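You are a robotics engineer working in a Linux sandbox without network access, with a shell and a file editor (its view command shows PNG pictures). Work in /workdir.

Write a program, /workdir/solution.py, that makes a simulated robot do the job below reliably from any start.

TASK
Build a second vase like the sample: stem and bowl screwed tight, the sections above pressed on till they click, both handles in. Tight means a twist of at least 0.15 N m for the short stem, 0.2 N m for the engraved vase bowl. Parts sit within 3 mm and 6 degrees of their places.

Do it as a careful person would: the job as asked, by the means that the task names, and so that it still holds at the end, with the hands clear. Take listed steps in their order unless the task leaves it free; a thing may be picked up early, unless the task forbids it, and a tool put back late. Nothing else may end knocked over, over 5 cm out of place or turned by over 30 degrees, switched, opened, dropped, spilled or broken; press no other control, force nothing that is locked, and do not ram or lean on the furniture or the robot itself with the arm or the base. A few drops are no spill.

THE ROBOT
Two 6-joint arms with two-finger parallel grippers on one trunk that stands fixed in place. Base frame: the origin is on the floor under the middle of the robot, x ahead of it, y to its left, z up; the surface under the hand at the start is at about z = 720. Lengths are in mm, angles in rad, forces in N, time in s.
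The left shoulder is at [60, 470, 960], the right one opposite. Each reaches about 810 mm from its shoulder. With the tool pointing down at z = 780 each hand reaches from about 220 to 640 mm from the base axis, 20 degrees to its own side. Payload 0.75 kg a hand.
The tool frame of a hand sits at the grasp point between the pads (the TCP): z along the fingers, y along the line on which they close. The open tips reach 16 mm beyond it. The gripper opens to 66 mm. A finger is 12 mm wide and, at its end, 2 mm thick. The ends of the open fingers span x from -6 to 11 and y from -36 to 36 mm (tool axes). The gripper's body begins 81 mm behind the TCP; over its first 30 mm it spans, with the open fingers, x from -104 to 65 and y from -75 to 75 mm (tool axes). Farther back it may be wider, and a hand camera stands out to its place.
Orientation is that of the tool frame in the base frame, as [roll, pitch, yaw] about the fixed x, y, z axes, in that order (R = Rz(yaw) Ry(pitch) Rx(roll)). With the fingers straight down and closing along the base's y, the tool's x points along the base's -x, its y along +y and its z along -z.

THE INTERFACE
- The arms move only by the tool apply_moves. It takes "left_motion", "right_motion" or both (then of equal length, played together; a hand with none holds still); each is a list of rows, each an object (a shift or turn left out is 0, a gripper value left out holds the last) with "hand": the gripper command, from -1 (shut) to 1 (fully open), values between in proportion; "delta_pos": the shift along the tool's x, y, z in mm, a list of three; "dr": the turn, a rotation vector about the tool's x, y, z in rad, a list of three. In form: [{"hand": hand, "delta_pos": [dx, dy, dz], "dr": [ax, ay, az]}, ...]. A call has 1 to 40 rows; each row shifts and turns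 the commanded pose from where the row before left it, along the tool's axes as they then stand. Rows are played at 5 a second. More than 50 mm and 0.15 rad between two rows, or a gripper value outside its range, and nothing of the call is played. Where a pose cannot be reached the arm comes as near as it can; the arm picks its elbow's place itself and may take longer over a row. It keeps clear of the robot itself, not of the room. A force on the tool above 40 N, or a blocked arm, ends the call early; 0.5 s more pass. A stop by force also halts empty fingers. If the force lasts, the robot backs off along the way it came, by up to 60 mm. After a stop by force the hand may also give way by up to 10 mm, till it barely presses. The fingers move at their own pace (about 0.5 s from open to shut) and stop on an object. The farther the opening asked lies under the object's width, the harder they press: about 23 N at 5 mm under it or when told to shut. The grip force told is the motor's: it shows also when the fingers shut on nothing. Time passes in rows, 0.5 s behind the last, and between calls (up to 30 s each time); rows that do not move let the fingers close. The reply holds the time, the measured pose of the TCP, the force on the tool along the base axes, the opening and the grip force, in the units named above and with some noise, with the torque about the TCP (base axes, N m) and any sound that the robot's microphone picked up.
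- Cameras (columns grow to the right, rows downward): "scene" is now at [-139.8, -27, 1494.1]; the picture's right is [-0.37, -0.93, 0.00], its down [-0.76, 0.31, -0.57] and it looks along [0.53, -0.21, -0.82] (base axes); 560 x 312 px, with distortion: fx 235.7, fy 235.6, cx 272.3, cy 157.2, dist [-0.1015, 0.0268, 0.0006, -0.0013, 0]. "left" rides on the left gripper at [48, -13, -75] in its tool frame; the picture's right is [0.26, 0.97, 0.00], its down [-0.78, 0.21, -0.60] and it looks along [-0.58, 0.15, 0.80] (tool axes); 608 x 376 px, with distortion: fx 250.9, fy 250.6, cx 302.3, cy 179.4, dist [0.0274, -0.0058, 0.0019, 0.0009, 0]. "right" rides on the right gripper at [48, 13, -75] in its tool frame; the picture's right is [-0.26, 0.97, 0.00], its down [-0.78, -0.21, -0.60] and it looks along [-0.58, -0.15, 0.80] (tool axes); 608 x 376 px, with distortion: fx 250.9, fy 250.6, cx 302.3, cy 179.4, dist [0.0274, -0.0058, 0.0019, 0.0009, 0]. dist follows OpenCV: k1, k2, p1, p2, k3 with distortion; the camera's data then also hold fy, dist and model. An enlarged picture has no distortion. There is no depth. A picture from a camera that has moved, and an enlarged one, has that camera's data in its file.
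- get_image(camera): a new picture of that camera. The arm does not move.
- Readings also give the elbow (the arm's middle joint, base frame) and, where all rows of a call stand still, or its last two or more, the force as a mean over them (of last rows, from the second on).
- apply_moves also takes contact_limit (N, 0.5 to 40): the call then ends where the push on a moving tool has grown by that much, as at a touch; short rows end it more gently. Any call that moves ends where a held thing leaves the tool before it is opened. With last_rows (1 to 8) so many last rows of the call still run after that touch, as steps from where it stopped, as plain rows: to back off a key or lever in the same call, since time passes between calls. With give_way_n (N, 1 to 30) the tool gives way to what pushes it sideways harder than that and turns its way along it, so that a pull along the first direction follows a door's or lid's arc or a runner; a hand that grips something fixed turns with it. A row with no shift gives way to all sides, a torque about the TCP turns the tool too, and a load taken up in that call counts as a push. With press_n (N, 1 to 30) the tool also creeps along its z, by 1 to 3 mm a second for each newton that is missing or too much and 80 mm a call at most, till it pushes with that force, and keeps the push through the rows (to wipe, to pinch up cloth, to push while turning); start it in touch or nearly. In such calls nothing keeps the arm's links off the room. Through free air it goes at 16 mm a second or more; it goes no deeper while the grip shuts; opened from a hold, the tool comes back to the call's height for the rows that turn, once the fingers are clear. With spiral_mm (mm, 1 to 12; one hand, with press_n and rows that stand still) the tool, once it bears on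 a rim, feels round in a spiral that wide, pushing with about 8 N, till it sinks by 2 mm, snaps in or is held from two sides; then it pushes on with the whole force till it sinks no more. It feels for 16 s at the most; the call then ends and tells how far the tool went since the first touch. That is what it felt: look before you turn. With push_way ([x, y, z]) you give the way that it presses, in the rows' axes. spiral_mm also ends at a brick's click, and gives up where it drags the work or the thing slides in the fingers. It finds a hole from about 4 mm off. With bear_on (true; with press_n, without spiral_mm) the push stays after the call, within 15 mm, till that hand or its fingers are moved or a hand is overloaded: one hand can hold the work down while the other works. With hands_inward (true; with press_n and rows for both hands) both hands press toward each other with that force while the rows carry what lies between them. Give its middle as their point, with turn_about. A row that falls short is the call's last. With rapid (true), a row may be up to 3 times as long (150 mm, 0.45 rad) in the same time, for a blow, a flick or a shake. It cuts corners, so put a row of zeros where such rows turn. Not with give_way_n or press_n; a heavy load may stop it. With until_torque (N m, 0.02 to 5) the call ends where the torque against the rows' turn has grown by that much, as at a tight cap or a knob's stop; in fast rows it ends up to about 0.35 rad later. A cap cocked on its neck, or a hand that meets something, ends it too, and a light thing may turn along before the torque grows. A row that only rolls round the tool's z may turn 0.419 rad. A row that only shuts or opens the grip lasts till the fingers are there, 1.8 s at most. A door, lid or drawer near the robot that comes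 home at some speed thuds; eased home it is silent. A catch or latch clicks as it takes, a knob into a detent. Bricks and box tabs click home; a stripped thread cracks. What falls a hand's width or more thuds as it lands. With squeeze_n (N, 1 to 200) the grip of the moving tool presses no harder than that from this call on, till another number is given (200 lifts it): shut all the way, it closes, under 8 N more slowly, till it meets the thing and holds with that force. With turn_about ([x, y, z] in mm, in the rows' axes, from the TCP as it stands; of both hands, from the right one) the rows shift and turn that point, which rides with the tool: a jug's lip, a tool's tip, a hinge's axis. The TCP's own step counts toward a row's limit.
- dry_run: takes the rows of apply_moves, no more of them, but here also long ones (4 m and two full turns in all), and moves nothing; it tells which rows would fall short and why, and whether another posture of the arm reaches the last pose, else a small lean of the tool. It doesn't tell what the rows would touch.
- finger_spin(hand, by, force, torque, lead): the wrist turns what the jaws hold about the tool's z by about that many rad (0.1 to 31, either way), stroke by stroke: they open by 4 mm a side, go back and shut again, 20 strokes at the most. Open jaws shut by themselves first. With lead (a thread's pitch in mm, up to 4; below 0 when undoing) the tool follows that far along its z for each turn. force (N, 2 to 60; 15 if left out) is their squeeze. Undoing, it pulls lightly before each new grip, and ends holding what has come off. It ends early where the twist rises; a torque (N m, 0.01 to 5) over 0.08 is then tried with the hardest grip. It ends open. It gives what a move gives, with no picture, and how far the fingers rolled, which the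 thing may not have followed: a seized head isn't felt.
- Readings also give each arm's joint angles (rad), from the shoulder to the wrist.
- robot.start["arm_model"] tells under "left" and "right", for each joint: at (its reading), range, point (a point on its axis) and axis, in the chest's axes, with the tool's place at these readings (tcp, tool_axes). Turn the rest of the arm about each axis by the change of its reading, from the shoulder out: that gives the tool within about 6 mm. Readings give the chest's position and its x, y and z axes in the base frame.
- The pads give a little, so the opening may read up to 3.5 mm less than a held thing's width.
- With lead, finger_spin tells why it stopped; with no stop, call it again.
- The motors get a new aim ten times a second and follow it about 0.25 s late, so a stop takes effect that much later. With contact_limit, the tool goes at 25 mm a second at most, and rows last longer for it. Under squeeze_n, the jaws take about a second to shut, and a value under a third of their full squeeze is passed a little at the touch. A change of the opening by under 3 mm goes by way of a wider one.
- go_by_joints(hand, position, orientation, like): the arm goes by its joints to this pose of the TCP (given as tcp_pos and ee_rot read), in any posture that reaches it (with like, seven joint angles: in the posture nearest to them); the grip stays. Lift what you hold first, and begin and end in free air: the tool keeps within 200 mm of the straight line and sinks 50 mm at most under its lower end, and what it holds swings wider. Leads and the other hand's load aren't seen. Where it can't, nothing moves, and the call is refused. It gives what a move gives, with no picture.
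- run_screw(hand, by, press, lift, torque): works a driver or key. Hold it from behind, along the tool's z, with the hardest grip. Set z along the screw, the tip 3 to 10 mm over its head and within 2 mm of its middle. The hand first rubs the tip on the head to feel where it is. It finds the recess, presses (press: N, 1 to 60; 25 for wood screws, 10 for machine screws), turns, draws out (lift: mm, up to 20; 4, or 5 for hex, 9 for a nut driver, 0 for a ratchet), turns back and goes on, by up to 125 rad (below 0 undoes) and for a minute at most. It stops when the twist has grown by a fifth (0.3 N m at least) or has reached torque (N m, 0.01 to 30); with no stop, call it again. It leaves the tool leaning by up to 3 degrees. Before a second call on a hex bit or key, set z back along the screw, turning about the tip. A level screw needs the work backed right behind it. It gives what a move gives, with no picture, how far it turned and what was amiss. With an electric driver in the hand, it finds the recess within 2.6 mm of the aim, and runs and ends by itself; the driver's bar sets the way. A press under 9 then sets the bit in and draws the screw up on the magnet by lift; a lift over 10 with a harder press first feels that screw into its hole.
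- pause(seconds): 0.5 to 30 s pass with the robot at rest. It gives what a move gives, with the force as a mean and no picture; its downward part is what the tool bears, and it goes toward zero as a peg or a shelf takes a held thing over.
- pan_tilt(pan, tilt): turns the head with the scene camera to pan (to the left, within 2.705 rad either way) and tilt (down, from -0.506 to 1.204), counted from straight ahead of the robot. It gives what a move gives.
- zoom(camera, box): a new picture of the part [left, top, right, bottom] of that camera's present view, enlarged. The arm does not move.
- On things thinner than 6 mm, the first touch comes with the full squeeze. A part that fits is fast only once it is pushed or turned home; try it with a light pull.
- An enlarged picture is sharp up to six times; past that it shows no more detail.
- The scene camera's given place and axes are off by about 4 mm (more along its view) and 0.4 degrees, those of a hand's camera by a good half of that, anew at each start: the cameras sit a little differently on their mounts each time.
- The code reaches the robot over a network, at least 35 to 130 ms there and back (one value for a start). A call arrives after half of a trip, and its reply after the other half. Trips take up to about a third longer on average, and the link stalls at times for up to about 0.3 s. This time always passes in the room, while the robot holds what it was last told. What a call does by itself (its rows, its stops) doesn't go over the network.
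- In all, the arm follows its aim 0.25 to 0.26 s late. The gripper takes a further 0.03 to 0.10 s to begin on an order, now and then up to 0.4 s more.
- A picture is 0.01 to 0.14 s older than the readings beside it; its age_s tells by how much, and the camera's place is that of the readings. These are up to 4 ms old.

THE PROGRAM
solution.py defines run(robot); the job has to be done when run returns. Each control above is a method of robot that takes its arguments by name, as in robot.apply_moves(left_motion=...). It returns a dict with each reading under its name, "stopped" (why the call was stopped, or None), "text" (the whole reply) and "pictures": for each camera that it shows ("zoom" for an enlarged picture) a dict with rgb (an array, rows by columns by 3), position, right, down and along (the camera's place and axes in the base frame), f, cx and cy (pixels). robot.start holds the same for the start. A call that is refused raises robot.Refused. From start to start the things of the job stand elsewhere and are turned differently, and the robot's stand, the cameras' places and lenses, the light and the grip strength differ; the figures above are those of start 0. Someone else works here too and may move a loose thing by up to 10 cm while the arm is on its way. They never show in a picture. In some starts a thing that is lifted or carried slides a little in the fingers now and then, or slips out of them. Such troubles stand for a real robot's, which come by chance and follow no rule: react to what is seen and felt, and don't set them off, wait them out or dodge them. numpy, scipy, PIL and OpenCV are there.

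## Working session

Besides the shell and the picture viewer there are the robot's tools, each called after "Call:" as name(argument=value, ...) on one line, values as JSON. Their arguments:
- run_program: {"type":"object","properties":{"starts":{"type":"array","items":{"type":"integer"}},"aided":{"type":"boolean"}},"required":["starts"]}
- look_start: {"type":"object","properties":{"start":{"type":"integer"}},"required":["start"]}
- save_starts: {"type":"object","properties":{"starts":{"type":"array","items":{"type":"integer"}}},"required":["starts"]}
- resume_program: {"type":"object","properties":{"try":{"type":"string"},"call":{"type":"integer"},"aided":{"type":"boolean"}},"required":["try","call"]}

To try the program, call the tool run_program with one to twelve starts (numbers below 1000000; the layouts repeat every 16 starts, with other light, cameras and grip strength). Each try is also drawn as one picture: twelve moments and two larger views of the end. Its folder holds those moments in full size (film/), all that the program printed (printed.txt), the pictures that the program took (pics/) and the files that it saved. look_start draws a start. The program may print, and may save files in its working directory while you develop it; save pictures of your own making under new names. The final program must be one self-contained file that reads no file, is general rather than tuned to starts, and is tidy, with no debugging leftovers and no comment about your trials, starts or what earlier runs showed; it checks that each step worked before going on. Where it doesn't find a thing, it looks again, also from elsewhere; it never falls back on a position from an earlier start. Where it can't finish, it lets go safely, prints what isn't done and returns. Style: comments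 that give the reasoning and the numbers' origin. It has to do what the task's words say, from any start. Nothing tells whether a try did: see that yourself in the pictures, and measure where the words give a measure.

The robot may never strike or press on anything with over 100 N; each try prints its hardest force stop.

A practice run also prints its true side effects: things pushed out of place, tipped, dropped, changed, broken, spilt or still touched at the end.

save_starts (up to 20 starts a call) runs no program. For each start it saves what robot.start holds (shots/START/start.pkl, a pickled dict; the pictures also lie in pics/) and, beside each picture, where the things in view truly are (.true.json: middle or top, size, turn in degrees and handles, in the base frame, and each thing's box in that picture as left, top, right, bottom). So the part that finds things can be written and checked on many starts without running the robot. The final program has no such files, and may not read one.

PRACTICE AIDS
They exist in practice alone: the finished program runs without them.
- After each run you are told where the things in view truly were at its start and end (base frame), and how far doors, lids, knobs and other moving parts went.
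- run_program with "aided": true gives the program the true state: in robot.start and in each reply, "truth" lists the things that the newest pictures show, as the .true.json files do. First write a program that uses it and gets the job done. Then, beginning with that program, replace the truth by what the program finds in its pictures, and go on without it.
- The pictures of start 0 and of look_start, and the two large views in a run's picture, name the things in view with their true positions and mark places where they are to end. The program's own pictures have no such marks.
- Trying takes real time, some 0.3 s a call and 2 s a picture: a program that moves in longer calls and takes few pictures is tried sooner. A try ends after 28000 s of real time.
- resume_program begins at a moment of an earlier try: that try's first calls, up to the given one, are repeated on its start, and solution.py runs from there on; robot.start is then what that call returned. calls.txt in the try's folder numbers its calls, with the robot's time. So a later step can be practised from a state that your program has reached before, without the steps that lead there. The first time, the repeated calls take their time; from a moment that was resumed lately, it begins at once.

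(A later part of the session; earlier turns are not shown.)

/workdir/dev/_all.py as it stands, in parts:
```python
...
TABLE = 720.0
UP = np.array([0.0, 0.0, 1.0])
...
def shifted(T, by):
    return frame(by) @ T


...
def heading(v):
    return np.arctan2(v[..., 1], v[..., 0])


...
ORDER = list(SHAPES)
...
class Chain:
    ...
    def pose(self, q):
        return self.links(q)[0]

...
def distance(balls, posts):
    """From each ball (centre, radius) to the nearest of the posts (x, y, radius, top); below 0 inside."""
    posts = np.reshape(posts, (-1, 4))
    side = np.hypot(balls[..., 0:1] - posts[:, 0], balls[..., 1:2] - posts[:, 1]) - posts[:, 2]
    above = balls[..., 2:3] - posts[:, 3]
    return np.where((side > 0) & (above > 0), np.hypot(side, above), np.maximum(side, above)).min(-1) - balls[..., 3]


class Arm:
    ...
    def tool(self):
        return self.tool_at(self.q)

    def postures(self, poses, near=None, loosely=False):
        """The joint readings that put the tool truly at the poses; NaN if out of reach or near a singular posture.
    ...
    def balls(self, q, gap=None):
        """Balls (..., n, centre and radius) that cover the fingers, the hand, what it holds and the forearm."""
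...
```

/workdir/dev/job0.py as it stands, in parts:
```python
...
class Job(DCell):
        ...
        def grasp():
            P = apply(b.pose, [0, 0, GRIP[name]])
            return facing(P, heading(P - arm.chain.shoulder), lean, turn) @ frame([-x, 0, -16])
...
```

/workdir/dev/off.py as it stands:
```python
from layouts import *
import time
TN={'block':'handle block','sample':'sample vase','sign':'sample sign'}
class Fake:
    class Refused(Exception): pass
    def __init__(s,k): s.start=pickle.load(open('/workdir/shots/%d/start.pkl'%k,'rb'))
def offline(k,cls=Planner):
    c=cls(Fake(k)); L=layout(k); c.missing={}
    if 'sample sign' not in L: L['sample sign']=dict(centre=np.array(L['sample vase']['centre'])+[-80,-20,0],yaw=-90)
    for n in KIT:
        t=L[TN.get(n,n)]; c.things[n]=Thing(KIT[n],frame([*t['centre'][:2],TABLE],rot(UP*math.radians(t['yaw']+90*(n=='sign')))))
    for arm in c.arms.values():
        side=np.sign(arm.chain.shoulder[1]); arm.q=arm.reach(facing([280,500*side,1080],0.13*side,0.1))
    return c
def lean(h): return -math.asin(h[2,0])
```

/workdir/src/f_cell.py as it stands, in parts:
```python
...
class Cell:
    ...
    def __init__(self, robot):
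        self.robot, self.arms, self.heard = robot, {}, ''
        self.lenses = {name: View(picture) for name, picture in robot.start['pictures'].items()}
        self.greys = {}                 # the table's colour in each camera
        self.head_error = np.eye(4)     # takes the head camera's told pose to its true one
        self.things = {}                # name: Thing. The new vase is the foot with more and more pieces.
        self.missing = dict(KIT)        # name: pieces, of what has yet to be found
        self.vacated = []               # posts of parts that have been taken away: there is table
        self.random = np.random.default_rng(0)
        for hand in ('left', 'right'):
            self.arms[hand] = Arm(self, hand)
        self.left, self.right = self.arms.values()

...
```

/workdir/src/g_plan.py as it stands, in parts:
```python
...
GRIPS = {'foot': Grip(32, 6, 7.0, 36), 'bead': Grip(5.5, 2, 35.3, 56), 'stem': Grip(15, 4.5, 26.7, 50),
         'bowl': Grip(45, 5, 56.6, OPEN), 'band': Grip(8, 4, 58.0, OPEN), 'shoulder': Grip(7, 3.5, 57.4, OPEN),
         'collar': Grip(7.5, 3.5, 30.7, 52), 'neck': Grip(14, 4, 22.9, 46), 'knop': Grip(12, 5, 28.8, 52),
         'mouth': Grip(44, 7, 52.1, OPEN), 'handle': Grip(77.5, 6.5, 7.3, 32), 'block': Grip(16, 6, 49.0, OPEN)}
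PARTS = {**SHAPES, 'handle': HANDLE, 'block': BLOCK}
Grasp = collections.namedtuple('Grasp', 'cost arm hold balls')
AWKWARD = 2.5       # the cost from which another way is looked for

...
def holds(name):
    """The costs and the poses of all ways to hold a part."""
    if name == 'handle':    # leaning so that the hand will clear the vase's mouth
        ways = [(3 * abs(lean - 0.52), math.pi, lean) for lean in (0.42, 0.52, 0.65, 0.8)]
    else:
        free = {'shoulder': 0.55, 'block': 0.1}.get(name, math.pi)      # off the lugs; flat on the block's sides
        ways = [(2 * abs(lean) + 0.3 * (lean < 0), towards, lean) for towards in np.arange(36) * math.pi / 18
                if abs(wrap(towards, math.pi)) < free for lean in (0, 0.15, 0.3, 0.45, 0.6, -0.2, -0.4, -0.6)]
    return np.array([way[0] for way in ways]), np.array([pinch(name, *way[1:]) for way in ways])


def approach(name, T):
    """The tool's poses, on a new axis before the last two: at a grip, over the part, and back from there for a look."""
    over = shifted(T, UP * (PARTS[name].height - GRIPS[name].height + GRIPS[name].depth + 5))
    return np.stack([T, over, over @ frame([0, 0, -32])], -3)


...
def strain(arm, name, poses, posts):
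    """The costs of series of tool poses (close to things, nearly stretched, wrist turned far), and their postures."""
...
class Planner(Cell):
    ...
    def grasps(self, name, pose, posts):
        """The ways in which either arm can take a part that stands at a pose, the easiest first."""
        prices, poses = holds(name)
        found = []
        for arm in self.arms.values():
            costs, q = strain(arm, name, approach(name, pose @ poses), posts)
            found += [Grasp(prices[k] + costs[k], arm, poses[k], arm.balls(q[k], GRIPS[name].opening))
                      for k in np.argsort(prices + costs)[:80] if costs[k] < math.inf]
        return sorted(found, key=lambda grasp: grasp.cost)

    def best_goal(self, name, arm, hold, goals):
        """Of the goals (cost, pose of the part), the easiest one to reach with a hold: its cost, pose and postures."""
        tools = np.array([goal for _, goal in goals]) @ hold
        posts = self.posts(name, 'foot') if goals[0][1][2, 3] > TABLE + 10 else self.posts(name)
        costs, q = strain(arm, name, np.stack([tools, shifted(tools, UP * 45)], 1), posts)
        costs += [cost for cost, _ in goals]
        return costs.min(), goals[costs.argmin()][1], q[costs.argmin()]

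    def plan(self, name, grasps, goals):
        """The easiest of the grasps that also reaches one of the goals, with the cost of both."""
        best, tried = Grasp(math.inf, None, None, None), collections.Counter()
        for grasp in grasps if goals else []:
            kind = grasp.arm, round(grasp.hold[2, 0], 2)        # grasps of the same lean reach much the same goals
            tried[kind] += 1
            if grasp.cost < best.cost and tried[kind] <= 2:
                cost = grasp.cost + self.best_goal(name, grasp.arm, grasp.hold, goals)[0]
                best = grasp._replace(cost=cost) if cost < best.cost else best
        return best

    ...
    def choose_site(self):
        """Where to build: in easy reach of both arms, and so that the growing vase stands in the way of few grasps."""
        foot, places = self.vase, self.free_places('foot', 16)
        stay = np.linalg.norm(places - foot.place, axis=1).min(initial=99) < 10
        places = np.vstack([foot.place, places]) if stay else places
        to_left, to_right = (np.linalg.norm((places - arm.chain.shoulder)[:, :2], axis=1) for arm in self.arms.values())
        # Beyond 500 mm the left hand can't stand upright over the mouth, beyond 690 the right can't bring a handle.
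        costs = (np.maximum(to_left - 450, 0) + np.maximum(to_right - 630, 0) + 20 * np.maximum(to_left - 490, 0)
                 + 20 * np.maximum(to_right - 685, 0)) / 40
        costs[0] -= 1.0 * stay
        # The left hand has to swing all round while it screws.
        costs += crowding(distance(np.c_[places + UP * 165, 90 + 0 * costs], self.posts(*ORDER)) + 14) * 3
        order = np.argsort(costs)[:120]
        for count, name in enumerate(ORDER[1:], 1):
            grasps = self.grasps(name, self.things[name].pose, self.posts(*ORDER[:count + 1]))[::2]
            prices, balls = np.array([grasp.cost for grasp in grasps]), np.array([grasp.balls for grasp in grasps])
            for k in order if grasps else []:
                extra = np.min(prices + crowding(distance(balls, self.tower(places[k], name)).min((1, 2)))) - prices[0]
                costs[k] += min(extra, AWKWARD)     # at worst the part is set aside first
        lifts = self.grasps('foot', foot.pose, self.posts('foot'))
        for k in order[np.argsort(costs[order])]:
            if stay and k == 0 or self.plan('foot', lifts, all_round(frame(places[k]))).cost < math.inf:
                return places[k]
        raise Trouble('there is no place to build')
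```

```bash
cd /workdir; cat runs/021_start12/printed.txt | cut -c1-200 | head -70; cat runs/024_start12/printed.txt | cut -c1-250 | head -50
```

```text
   down [ 0.36 -0.71  4.95] F [-1.1  2.2  7.7] T [ 0.13 -0.09 -0.02] lag [-6.  8. -2. -1.  8. -3.] gap 56.5
   yaw [('foot', -117.0, [364.0, 136.0, 742.0]), ('stem', 107.0, [365.0, 136.0, 772.0]), ('bowl', 141.0, [365.0, 135.0, 815.0])]
observe 43:0.60 164:0.87 883:0.93 203:0.72 vase [-0.24 -0.13  0.28] cam [-0.2 -0.8 -2.7] held [-0.93  0.61 -0.21] [-0.1 -0.8] rel [-0.13 -0.03  4.63] tilt 0.3
   regrip 3 err [-0.08 -0.16  0.34] gap 51.9
   press [ 0.09 -0.18  4.52] F [ 1.6 -1.   7.4] T [-0.15  0.08  0.03] lag [-0.  1. -5.  1. -4.  0.] gap 51.9
   roll [-0.03  0.37  4.57] F [ 1.9 -2.6  5. ] T [-0.1   0.05  0.04] lag [-1. -2.  0.  2. -7.  5.] gap 51.9
   roll [-0.35 -1.26  3.34] F [ 2.3 -2.9  8.3] T [-0.02  0.22  0.09] lag [ 1.  2. -4.  4. -7. 14.] gap 51.9
   roll [-1.13 -0.68  2.26] F [ 1.7 -2.4  9. ] T [0.18 0.07 0.1 ] lag [ 3.  5. -7.  1. -1.  8.] gap 51.9
observe 32:0.41 153:0.90 883:0.95 202:0.64 vase [-0.58 -0.4  -0.16] cam [-0.4 -0.3 -2.5] held [0.15 0.07 0.88] [ 0.4 -0.6] rel [-0.08  0.    3.3 ] tilt 0.1
   yaw [('foot', -118.0, [363.0, 136.0, 741.0]), ('stem', 106.0, [363.0, 136.0, 772.0]), ('bowl', -168.0, [363.0, 136.0, 813.0])]
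   held [ 3.   -0.05 65.9 ]
observe 34:0.41 147:0.89 887:0.94 216:0.72 vase [-0.24  0.52  0.23] cam [-0.6 -0.7 -2.6] held [-0.08  0.24 -0.01] [ 0.4 -0.2] rel [-0.03 -0.02  3.32] tilt 0.3
   regrip 3 err [ 0.55 -0.6   2.99] gap 56.2
   press [-0.15 -0.06  2.63] F [ 0.7 -1.5  6.8] T [-0.1  -0.1   0.07] lag [-1.  1. -3.  3. -5.  0.] gap 56.2
   roll [-2.59  0.41  1.99] F [-0.8 -0.8  6. ] T [-0.04  0.04  0.08] lag [ 3. -1.  1.  2. -2. 11.] gap 56.2
   roll [-3.9  -0.09  1.21] F [-3.7  0.5 11.1] T [-0.04  0.07  0.14] lag [ 5.  2. -2.  4.  4. 14.] gap 56.2
   roll [-4.41  0.5   0.64] F [-0.5  1.5 11.8] T [0.16 0.03 0.11] lag [ 5.  2. -3.  4.  7.  6.] gap 56.2
observe 53:0.15 135:0.36 865:0.96 224:0.96 vase [-1.57  1.01  1.42] cam [-0.3 -0.2 -2.6] held [ 0.34 -0.33  1.31] [-0.5 -0.7] rel [-2.16 -1.06  0.52] tilt 0.1
   yaw [('foot', -126.0, [359.0, 136.0, 741.0]), ('stem', 98.0, [359.0, 136.0, 772.0]), ('bowl', -123.0, [360.0, 136.0, 812.0])]
   held [ 4.83  0.37 62.67]
observe 38:0.34 136:0.40 917:0.94 221:0.71 vase [-2.02 -0.71  1.43] cam [-0.4 -0.4 -2.5] held [-0.13  0.07 -0.2 ] [ 0.1 -0.4] rel [-0.23 -0.17 -0.89] tilt 0.4
   regrip 3 err [ 0.2   0.19 -1.01] gap 52.2
   press [-0.04 -0.18 -1.04] F [1.1 0.  7.9] T [-0.08  0.07  0.  ] lag [-1.  0. -4.  1. -2.  1.] gap 52.2
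   roll [-0.28  0.27 -1.29] F [ 0.4 -1.2  6.2] T [ 0.09 -0.01  0.07] lag [-1. -2. -1.  1. -4.  9.] gap 52.2
   roll [-1.62  0.36 -1.75] F [-1.5 -0.4  7.2] T [-0.09 -0.08  0.09] lag [ 0. -1. -2.  2.  0.  6.] gap 52.2
   roll [-1.58  0.15 -2.44] F [-1.3  0.6 11.2] T [ 0.09 -0.02  0.08] lag [ 2.  1. -6. -1.  4.  7.] gap 52.2
observe 33:0.45 118:0.32 946:0.95 220:0.76 vase [-1.82 -0.37  0.25] cam [-0.5 -0.6 -2.4] held [-0.26 -0.06 -0.01] [-0.1 -0. ] rel [-0.01  0.43 -2.7 ] tilt 0.4
   yaw [('foot', -129.0, [358.0, 137.0, 741.0]), ('stem', 94.0, [358.0, 137.0, 772.0]), ('bowl', -71.0, [358.0, 137.0, 811.0])]
   held [ 2.42  0.24 68.32]
observe 30:0.40 119:0.34 924:0.93 230:0.68 vase [ 0.04  0.74 -0.32] cam [-0.5 -0.7 -2.6] held [0.02 0.34 0.03] [ 0.1 -0.5] rel [-0.07 -0.04 -2.31] tilt 0.2
   regrip 2 err [-0.11  0.15 -0.52] gap 52.1
   press [-0.12  0.22 -4.59] F [ 2.7 -4.6 17.2] T [-0.07  0.12 -0.06] lag [  1. -20. -16.   1. -11.   1.] gap 52.1
   roll [-0.05  0.79 -4.94] F [ 1.6 -3.1 16.8] T [ 0.04 -0.04  0.12] lag [ -1. -20. -17.   3.  -9.   7.] gap 52.1
   roll [ 2.14  4.58 -4.97] F [ 0.9  1.4 20.5] T [ 0.01 -0.23  0.4 ] lag [ -7. -19. -21.  -5.   1.  20.] gap 52.1
   roll [-0.74  1.73 -5.3 ] F [ 0.8  0.5 20.8] T [-0.01 -0.13  0.4 ] lag [ -1. -20. -19.   1.  -1.  17.] gap 52.1
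observe 37:0.24 110:0.22 913:0.95 203:0.91 vase [-0.41  1.13  1.46] cam [-0.8 -0.2 -2.5] held [ 0.1  -0.07  2.22] [-0.4 -0.5] rel [ 0.    0.32 -4.55] tilt 0.3
   yaw [('foot', 88.0, [357.0, 139.0, 741.0]), ('stem', -53.0, [357.0, 139.0, 772.0]), ('bowl', -19.0, [357.0, 139.0, 810.0])]
   held [ 3.53  0.34 65.63]
observe 881:0.94 244:0.69 vase [-0.38  0.98 -3.99] cam [-0.7 -1.1 -2.8]
   yaw [('foot', 88.0, [357.0, 139.0, 741.0]), ('stem', -53.0, [357.0, 139.0, 772.0]), ('bowl', -19.0, [357.0, 139.0, 810.0])]
checkpoint bowl call 261
locate band (734, 0.8760217983651226) [ 0.9 -1.  -0.7]
gripped band gap 58.0 err [-1.5  1.6 -0.5] [ 0.   0.3 -0.3] held [ 6.45  0.   20.42]
observe 697:0.88 1133:0.88 276:0.75 vase [ 0.33  0.47 -0.55] cam [-0.5 -0.6 -2.1] held [ 0.7  -0.09 -0.25] [-0.1 -0. ] rel [ 0.28 -0.59 17.32] tilt 0.4
   settle True 9
observe 492:0.92 1192:0.88 295:0.79 vase [ 0.12 -0.1   0.17] cam [-0.2 -0.9 -2.2] held [ 0.02 -0.01 -0.06] [ 0.  -0.1] rel [ 0.04 -0.23  7.59] tilt 0.3
checkpoint band0 call 284
   down [ 0.25 -0.67  6.22] F [0.9 0.2 0.8] T [ 0.04 -0.03 -0.05] lag [ -8.  10.  -2.   2.   7. -10.] gap 57.9
   down [-0.12 -0.47  3.32] F [-0.3 -0.6  0.7] T [ 0.05  0.03 -0.04] lag [ -8.   8.   1.   2.   5. -10.] gap 57.9
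   down [-0.   -0.57  1.2 ] F [0.7 1.3 2.7] T [0.01 0.08 0.  ] lag [-8.  8. -2.  2.  9. -8.] gap 57.9
   press 6 [-0.15 -0.35  1.07] F [-0.1 -0.5  2.4] T [-0.04 -0.05  0.02] lag [-1.  9.  6. -1. -0.  0.] gap 57.9
   # 289 apply_moves heard: snap
   press 9 [-0.04 -0.29  0.7 ] F [ 1.4 -0.2  1.7] T [ 0.01  0.01 -0.03] lag [-1.  4.  3. -2. -2.  0.] gap 57.9
   press 12 [ 0.17 -0.19 -0.23] F [ 0.2 -0.7  7.7] T [-0.08  0.09  0.  ] lag [-2.  1. -1. -2. -1.  0.] gap 57.9
   press 15 [ 0.17 -0.19 -0.23] F [-0.3  0.3 10.7] T [-0.02  0.12  0.  ] lag [-1. -6. -5. -2.  1.  0.] gap 57.9
   press 18 [ 0.22 -0.18 -0.22] F [ 0.7  0.1 13.6] T [ 0.1  -0.05  0.01] lag [ -2. -11.  -9.  -1.   1.  -2.] gap 57.9
observe 243:0.75 1112:0.88 307:0.80 vase [ 0.08 -0.26 -0.3 ] cam [-0.2 -0.4 -2.1] held [-0.04  0.01 -0.01] [-0.2 -0.1] rel [0.13 0.05 0.06] tilt 0.1
watch True
go True [ 1.12  0.51  1.18 -0.    0.96 -0.02]
own shift [ 0.91 -0.93 -0.44]
obs 4:0.75 131:0.95 314:0.90 127:0.97 66:0.94 32:0.81 266:0.89 132:0.81 vase [ 2.57  0.08 -3.17] [0.09 0.72 0.33] held [-0.08 -0.05  0.14] [ 0.34 -0.33 -0.07] REL [ 2.69 -2.05 24.9 ] [ 1.1   0.26 -0.44]
settle True
obs 6:0.67 145:0.93 326:0.90 128:0.97 60:1.00 32:0.62 283:0.90 159:0.82 vase [-0.25 -0.22  0.4 ] [ 0.19 -0.04  0.01] held [-0.39 -0.65  0.38] [ 0.22 -0.04 -0.08] REL [ 0.05 -0.16 14.24] [ 0.14  0.09 -0.32]
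checkpoint over1 call 471
   down [-0.35 -0.3  11.16] F [1.2 0.5 0.3] gap 7.2
   down [ 0.03 -0.05  6.08] F [0.6 1.4 0.5] gap 7.2
   down [ 0.1  -0.18  3.74] F [0.9 0.1 0.8] gap 7.2
   down [ 0.22 -0.36  0.56] F [1.  0.  2.1] gap 7.2
obs 15:0.93 167:0.93 322:0.89 132:0.97 55:0.96 37:0.49 241:0.87 206:0.79 vase [-0.33 -0.35  0.19] [-0.04  0.04 -0.2 ] held [-0.2  -0.25  0.2 ] [0.28 0.3  0.84] REL [-0.1  -0.89  0.58] [-0.11  0.21  0.78]
   press 6 [ 0.8  -0.12 -0.33] F [1.2 0.7 6.4] gap 7.2
   press 9 [ 3.13  0.07 -0.63] F [ 1.6  2.8 10.1] gap 7.2
   press 12 [ 5.31  0.2  -0.95] F [ 2.4  5.1 12.9] gap 7.2
   press 15 [ 9.89  0.08 -1.35] F [-0.1  1.  15.1] gap 7.2
obs 5:1.00 5:0.80 3:0.67 38:0.92 179:0.94 296:0.84 120:1.00 48:1.00 33:0.76 262:0.56 207:0.86 vase [-0.58 -2.2   0.04] [ 0.85 -0.42 -0.26] held [0.14 0.44 0.88] [0.71 1.3  0.46] REL [ 7.33 -2.42 -0.36] [-1.44 -2.69  1.42]
{'name': 'scroll handle', 'centre': [340.0, 104.0, 905.0], 'size': [36.0, 10.0, 82.0], 'yaw': -116.0, 'tilt': 2, 'foot_top_z': [863.0, 947.0]}
checkpoint h1 call 486
go True
gap 52.1
[-2.6  2.2  0.5] [ 0.08 -0.06  0.17] [-0.68  0.13  1.3 ]
[-0.6  1.7 -0.4] [ 0.1  -0.11  0.19] [-0.35 -1.17  1.13]
[ 3.6 -2.2  3.1] [-0.12 -0.16  0.21] [-1.95 -3.97  1.28]
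   yaw [('foot', -89.0, [361.0, 136.0, 741.0]), ('stem', 130.0, [361.0, 136.0, 772.0]), ('bowl', 164.0, [361.0, 136.0, 810.0]), ('band', 30.0, [361.0, 136.0, 843.0]), ('shoulder', -113.0, [361.0, 136.0, 873.0]), ('collar', 23.0, [361.0, 136.0, 902.0]
   yaw [('foot', -89.0, [361.0, 136.0, 741.0]), ('shoulder', -113.0, [361.0, 136.0, 873.0]), ('mouth', 61.0, [361.0, 136.0, 986.0])]
```

View /workdir/pics/m.png

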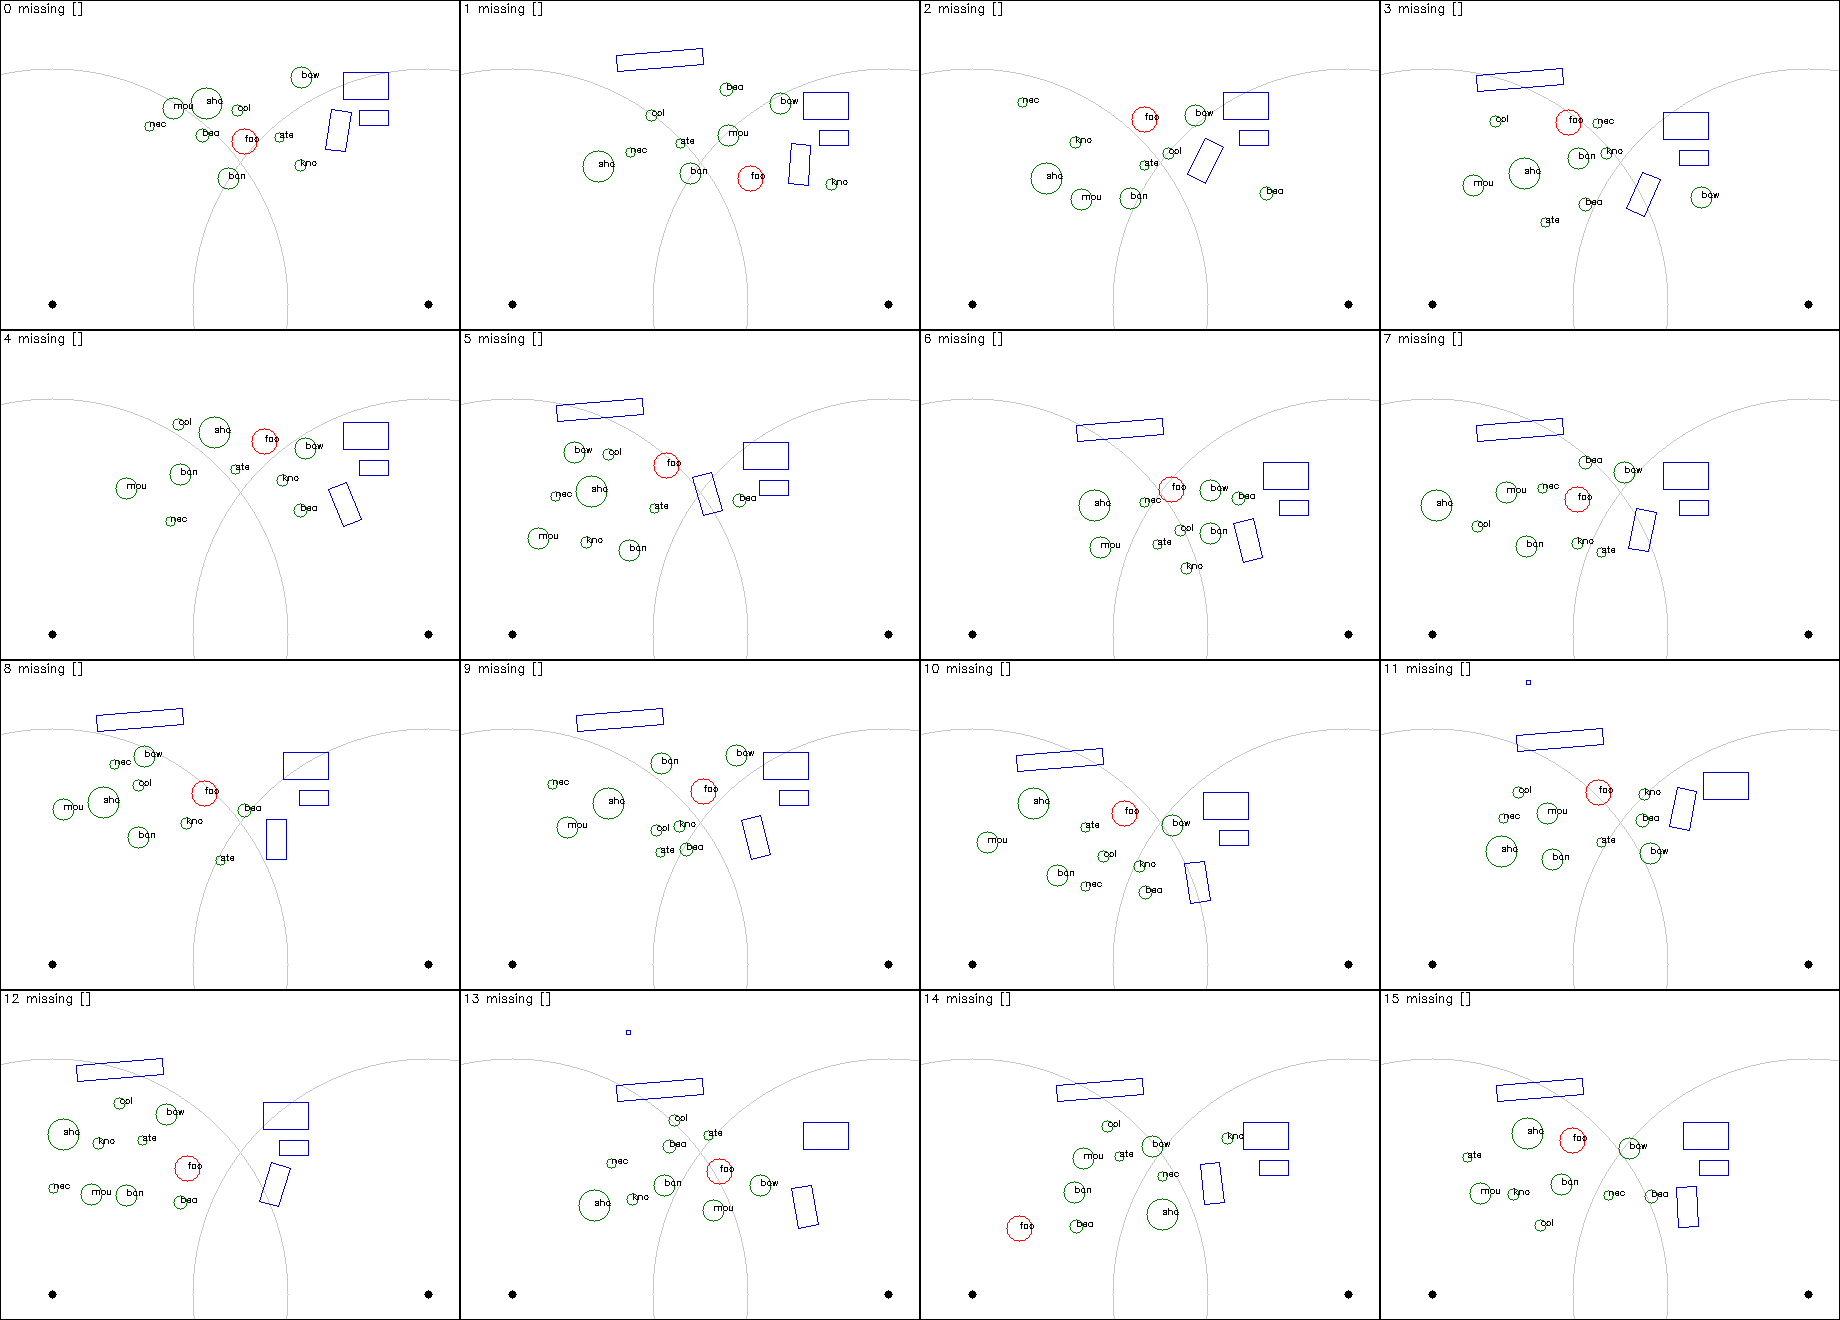

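```bash
cd /workdir; df -h . | tail -1; du -sh runs; python3 - <<'E'
import re
p='src/g_plan.py'; s=open(p).read()
s=s.replace("""Grasp = collections.namedtuple('Grasp', 'cost arm hold balls')
""","""Grasp = collections.namedtuple('Grasp', 'cost arm tool balls')      # tool: its pose in the part's frame
""")
s=s.replace("""for lean in (0, 0.15, 0.3, 0.45, 0.6, -0.2, -0.4, -0.6)]""","""for lean in (0, 0.15, 0.3, 0.45, 0.6, 0.72, -0.2, -0.4, -0.6)]""")
s=s.replace("""        prices, poses = holds(name)
        found = []
        for arm in self.arms.values():
            costs, q = strain(arm, name, approach(name, pose @ poses), posts)
            found += [Grasp(prices[k] + costs[k], arm, poses[k], arm.balls(q[k], GRIPS[name].opening))
                      for k in np.argsort(prices + costs)[:80] if costs[k] < math.inf]
        return sorted(found, key=lambda grasp: grasp.cost)
""","""        prices, poses = holds(name)
        found = []
        for arm in [self.right] if name == 'handle' else self.arms.values():
            costs, q = strain(arm, name, approach(name, pose @ poses), posts)
            costs += prices + self.whim * self.random.random(len(costs))
            able = costs < math.inf
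            if able.any():
                found += map(Grasp, costs[able], itertools.repeat(arm), poses[able], arm.balls(q[able], GRIPS[name].opening))
        return sorted(found, key=lambda grasp: grasp.cost)
""")
s=s.replace("""    def best_goal(self, name, arm, hold, goals):
        \"\"\"Of the goals (cost, pose of the part), the easiest one to reach with a hold: its cost, pose and postures.\"\"\"
        tools = np.array([goal for _, goal in goals]) @ hold
        posts = self.posts(name, 'foot') if goals[0][1][2, 3] > TABLE + 10 else self.posts(name)
        costs, q = strain(arm, name, np.stack([tools, shifted(tools, UP * 45)], 1), posts)
        costs += [cost for cost, _ in goals]
        return costs.min(), goals[costs.argmin()][1], q[costs.argmin()]
""","""    def best_goal(self, name, arm, tool, goals):
        \"\"\"Of the goals (cost, pose of the part), the easiest one to reach with a grasp: its cost and pose.\"\"\"
        tools = np.array([goal for _, goal in goals]) @ tool
        posts = self.posts(name, 'foot') if goals[0][1][2, 3] > TABLE + 10 else self.posts(name)
        costs, _ = strain(arm, name, np.stack([tools, shifted(tools, UP * 45)], 1), posts)
        costs += [cost for cost, _ in goals] + self.whim * self.random.random(len(costs))
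        return costs.min(), goals[costs.argmin()][1]
""")
s=s.replace("round(grasp.hold[2, 0], 2)","round(grasp.tool[2, 0], 2)").replace("grasp.arm, grasp.hold, goals","grasp.arm, grasp.tool, goals")
s=s.replace("self.posts(*ORDER[:count + 1]))[::2]","self.posts(*ORDER[:count + 1]))[:200:2]")
open(p,'w').write(s)
p='src/f_cell.py'; s=open(p).read()
s=s.replace("""        self.random = np.random.default_rng(0)
        for hand""","""        self.random = np.random.default_rng(0)
        self.whim = 0.0                 # chance added to costs after a failure, so that another way is tried
        for hand""")
open(p,'w').write(s)
E
sed -i 's/g\.hold/g.tool/' dev/t21.py
cat > dev/t22.py <<'E'
from off import *
for k,n in ((0,'shoulder'),(1,'bead'),(0,'collar'),(9,'bowl')):
    c=offline(k); i=ORDER.index(n); posts=c.posts(*ORDER[:i+1]); prices,poses=holds(n); T=approach(n,c.things[n].pose@poses)
    print(k,n,c.things[n].place,'yaw',math.degrees(heading(c.things[n].pose[:3,0])))
    for arm in c.arms.values():
        q=arm.postures(T); able=np.isfinite(q).all((1,2))
        for j in np.flatnonzero(able)[:400]:
            b=arm.balls(q[j],GRIPS[n].opening); d=distance(b,posts); h=(b[...,2]-b[...,3]-TABLE)[:,16:25]
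            if d.min()>-6: print('  ',arm.hand,'lean %.2f'%lean(poses[j]),'head %.0f'%math.degrees(heading(T[j,0,:3,1])-math.pi/2),'dist %.1f'%d.min(),np.unravel_index(d.argmin(),d.shape),'height %.0f'%h.min())
E
export OMP_NUM_THREADS=1 OPENBLAS_NUM_THREADS=1; cd dev; python3 t22.py | sed 's/np.int64//g' | awk 'NR<70'
```

```text
/dev/vda        252G  2.1G   80G   3% /
649M	runs
0 shoulder [562.  83. 720.] yaw 176.0
   left lean -0.40 head -184 dist -5.0 ((0), (12)) height 51
   left lean -0.60 head -184 dist -6.0 ((0), (13)) height 25
   left lean -0.60 head -174 dist -1.2 ((0), (13)) height 25
   left lean 0.45 head -34 dist -4.1 ((0), (5)) height 44
   left lean 0.45 head -4 dist -5.8 ((0), (5)) height 44
   left lean 0.60 head -4 dist -4.9 ((0), (5)) height 31
   left lean 0.72 head -4 dist -5.6 ((0), (4)) height 19
   left lean 0.60 head 6 dist -2.1 ((0), (4)) height 31
   left lean 0.72 head 6 dist -1.3 ((0), (4)) height 19
1 bead [597. -67. 720.] yaw -107.0
   right lean 0.60 head 33 dist 7.4 ((0), (7)) height 30
   right lean 0.60 head 43 dist 4.5 ((0), (7)) height 30
   right lean 0.72 head 53 dist 2.4 ((0), (7)) height 19
   right lean -0.60 head -137 dist 5.1 ((0), (14)) height 25
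0 collar [543.   6. 720.] yaw 76.0
   left lean -0.60 head -234 dist 36.5 ((0), (20)) height 26
   left lean -0.60 head -214 dist 47.9 ((0), (16)) height 26
   left lean 0.72 head -64 dist 33.6 ((0), (22)) height 20
   left lean 0.60 head -54 dist 46.1 ((0), (19)) height 31
   left lean 0.60 head -44 dist 47.3 ((0), (19)) height 31
   left lean 0.60 head -34 dist 51.6 ((0), (19)) height 31
   left lean 0.72 head -24 dist 54.2 ((0), (19)) height 20
   right lean 0.72 head 36 dist 78.1 ((0), (22)) height 20
   right lean 0.72 head 56 dist 74.9 ((2), (22)) height 20
9 bowl [581. -91. 720.] yaw -170.0
   right lean -0.60 head -170 dist -5.9 ((1), (19)) height 62
   right lean 0.60 head -10 dist 7.4 ((0), (14)) height 67
   right lean 0.72 head -10 dist 10.9 ((0), (14)) height 56
   right lean 0.60 head 0 dist 1.0 ((0), (14)) height 67
   right lean 0.72 head 0 dist 2.0 ((1), (14)) height 56
   right lean 0.72 head 10 dist -4.0 ((1), (14)) height 56
   right lean -0.60 head -190 dist 6.7 ((0), (7)) height 62
   right lean -0.60 head -180 dist 1.0 ((0), (7)) height 62
```

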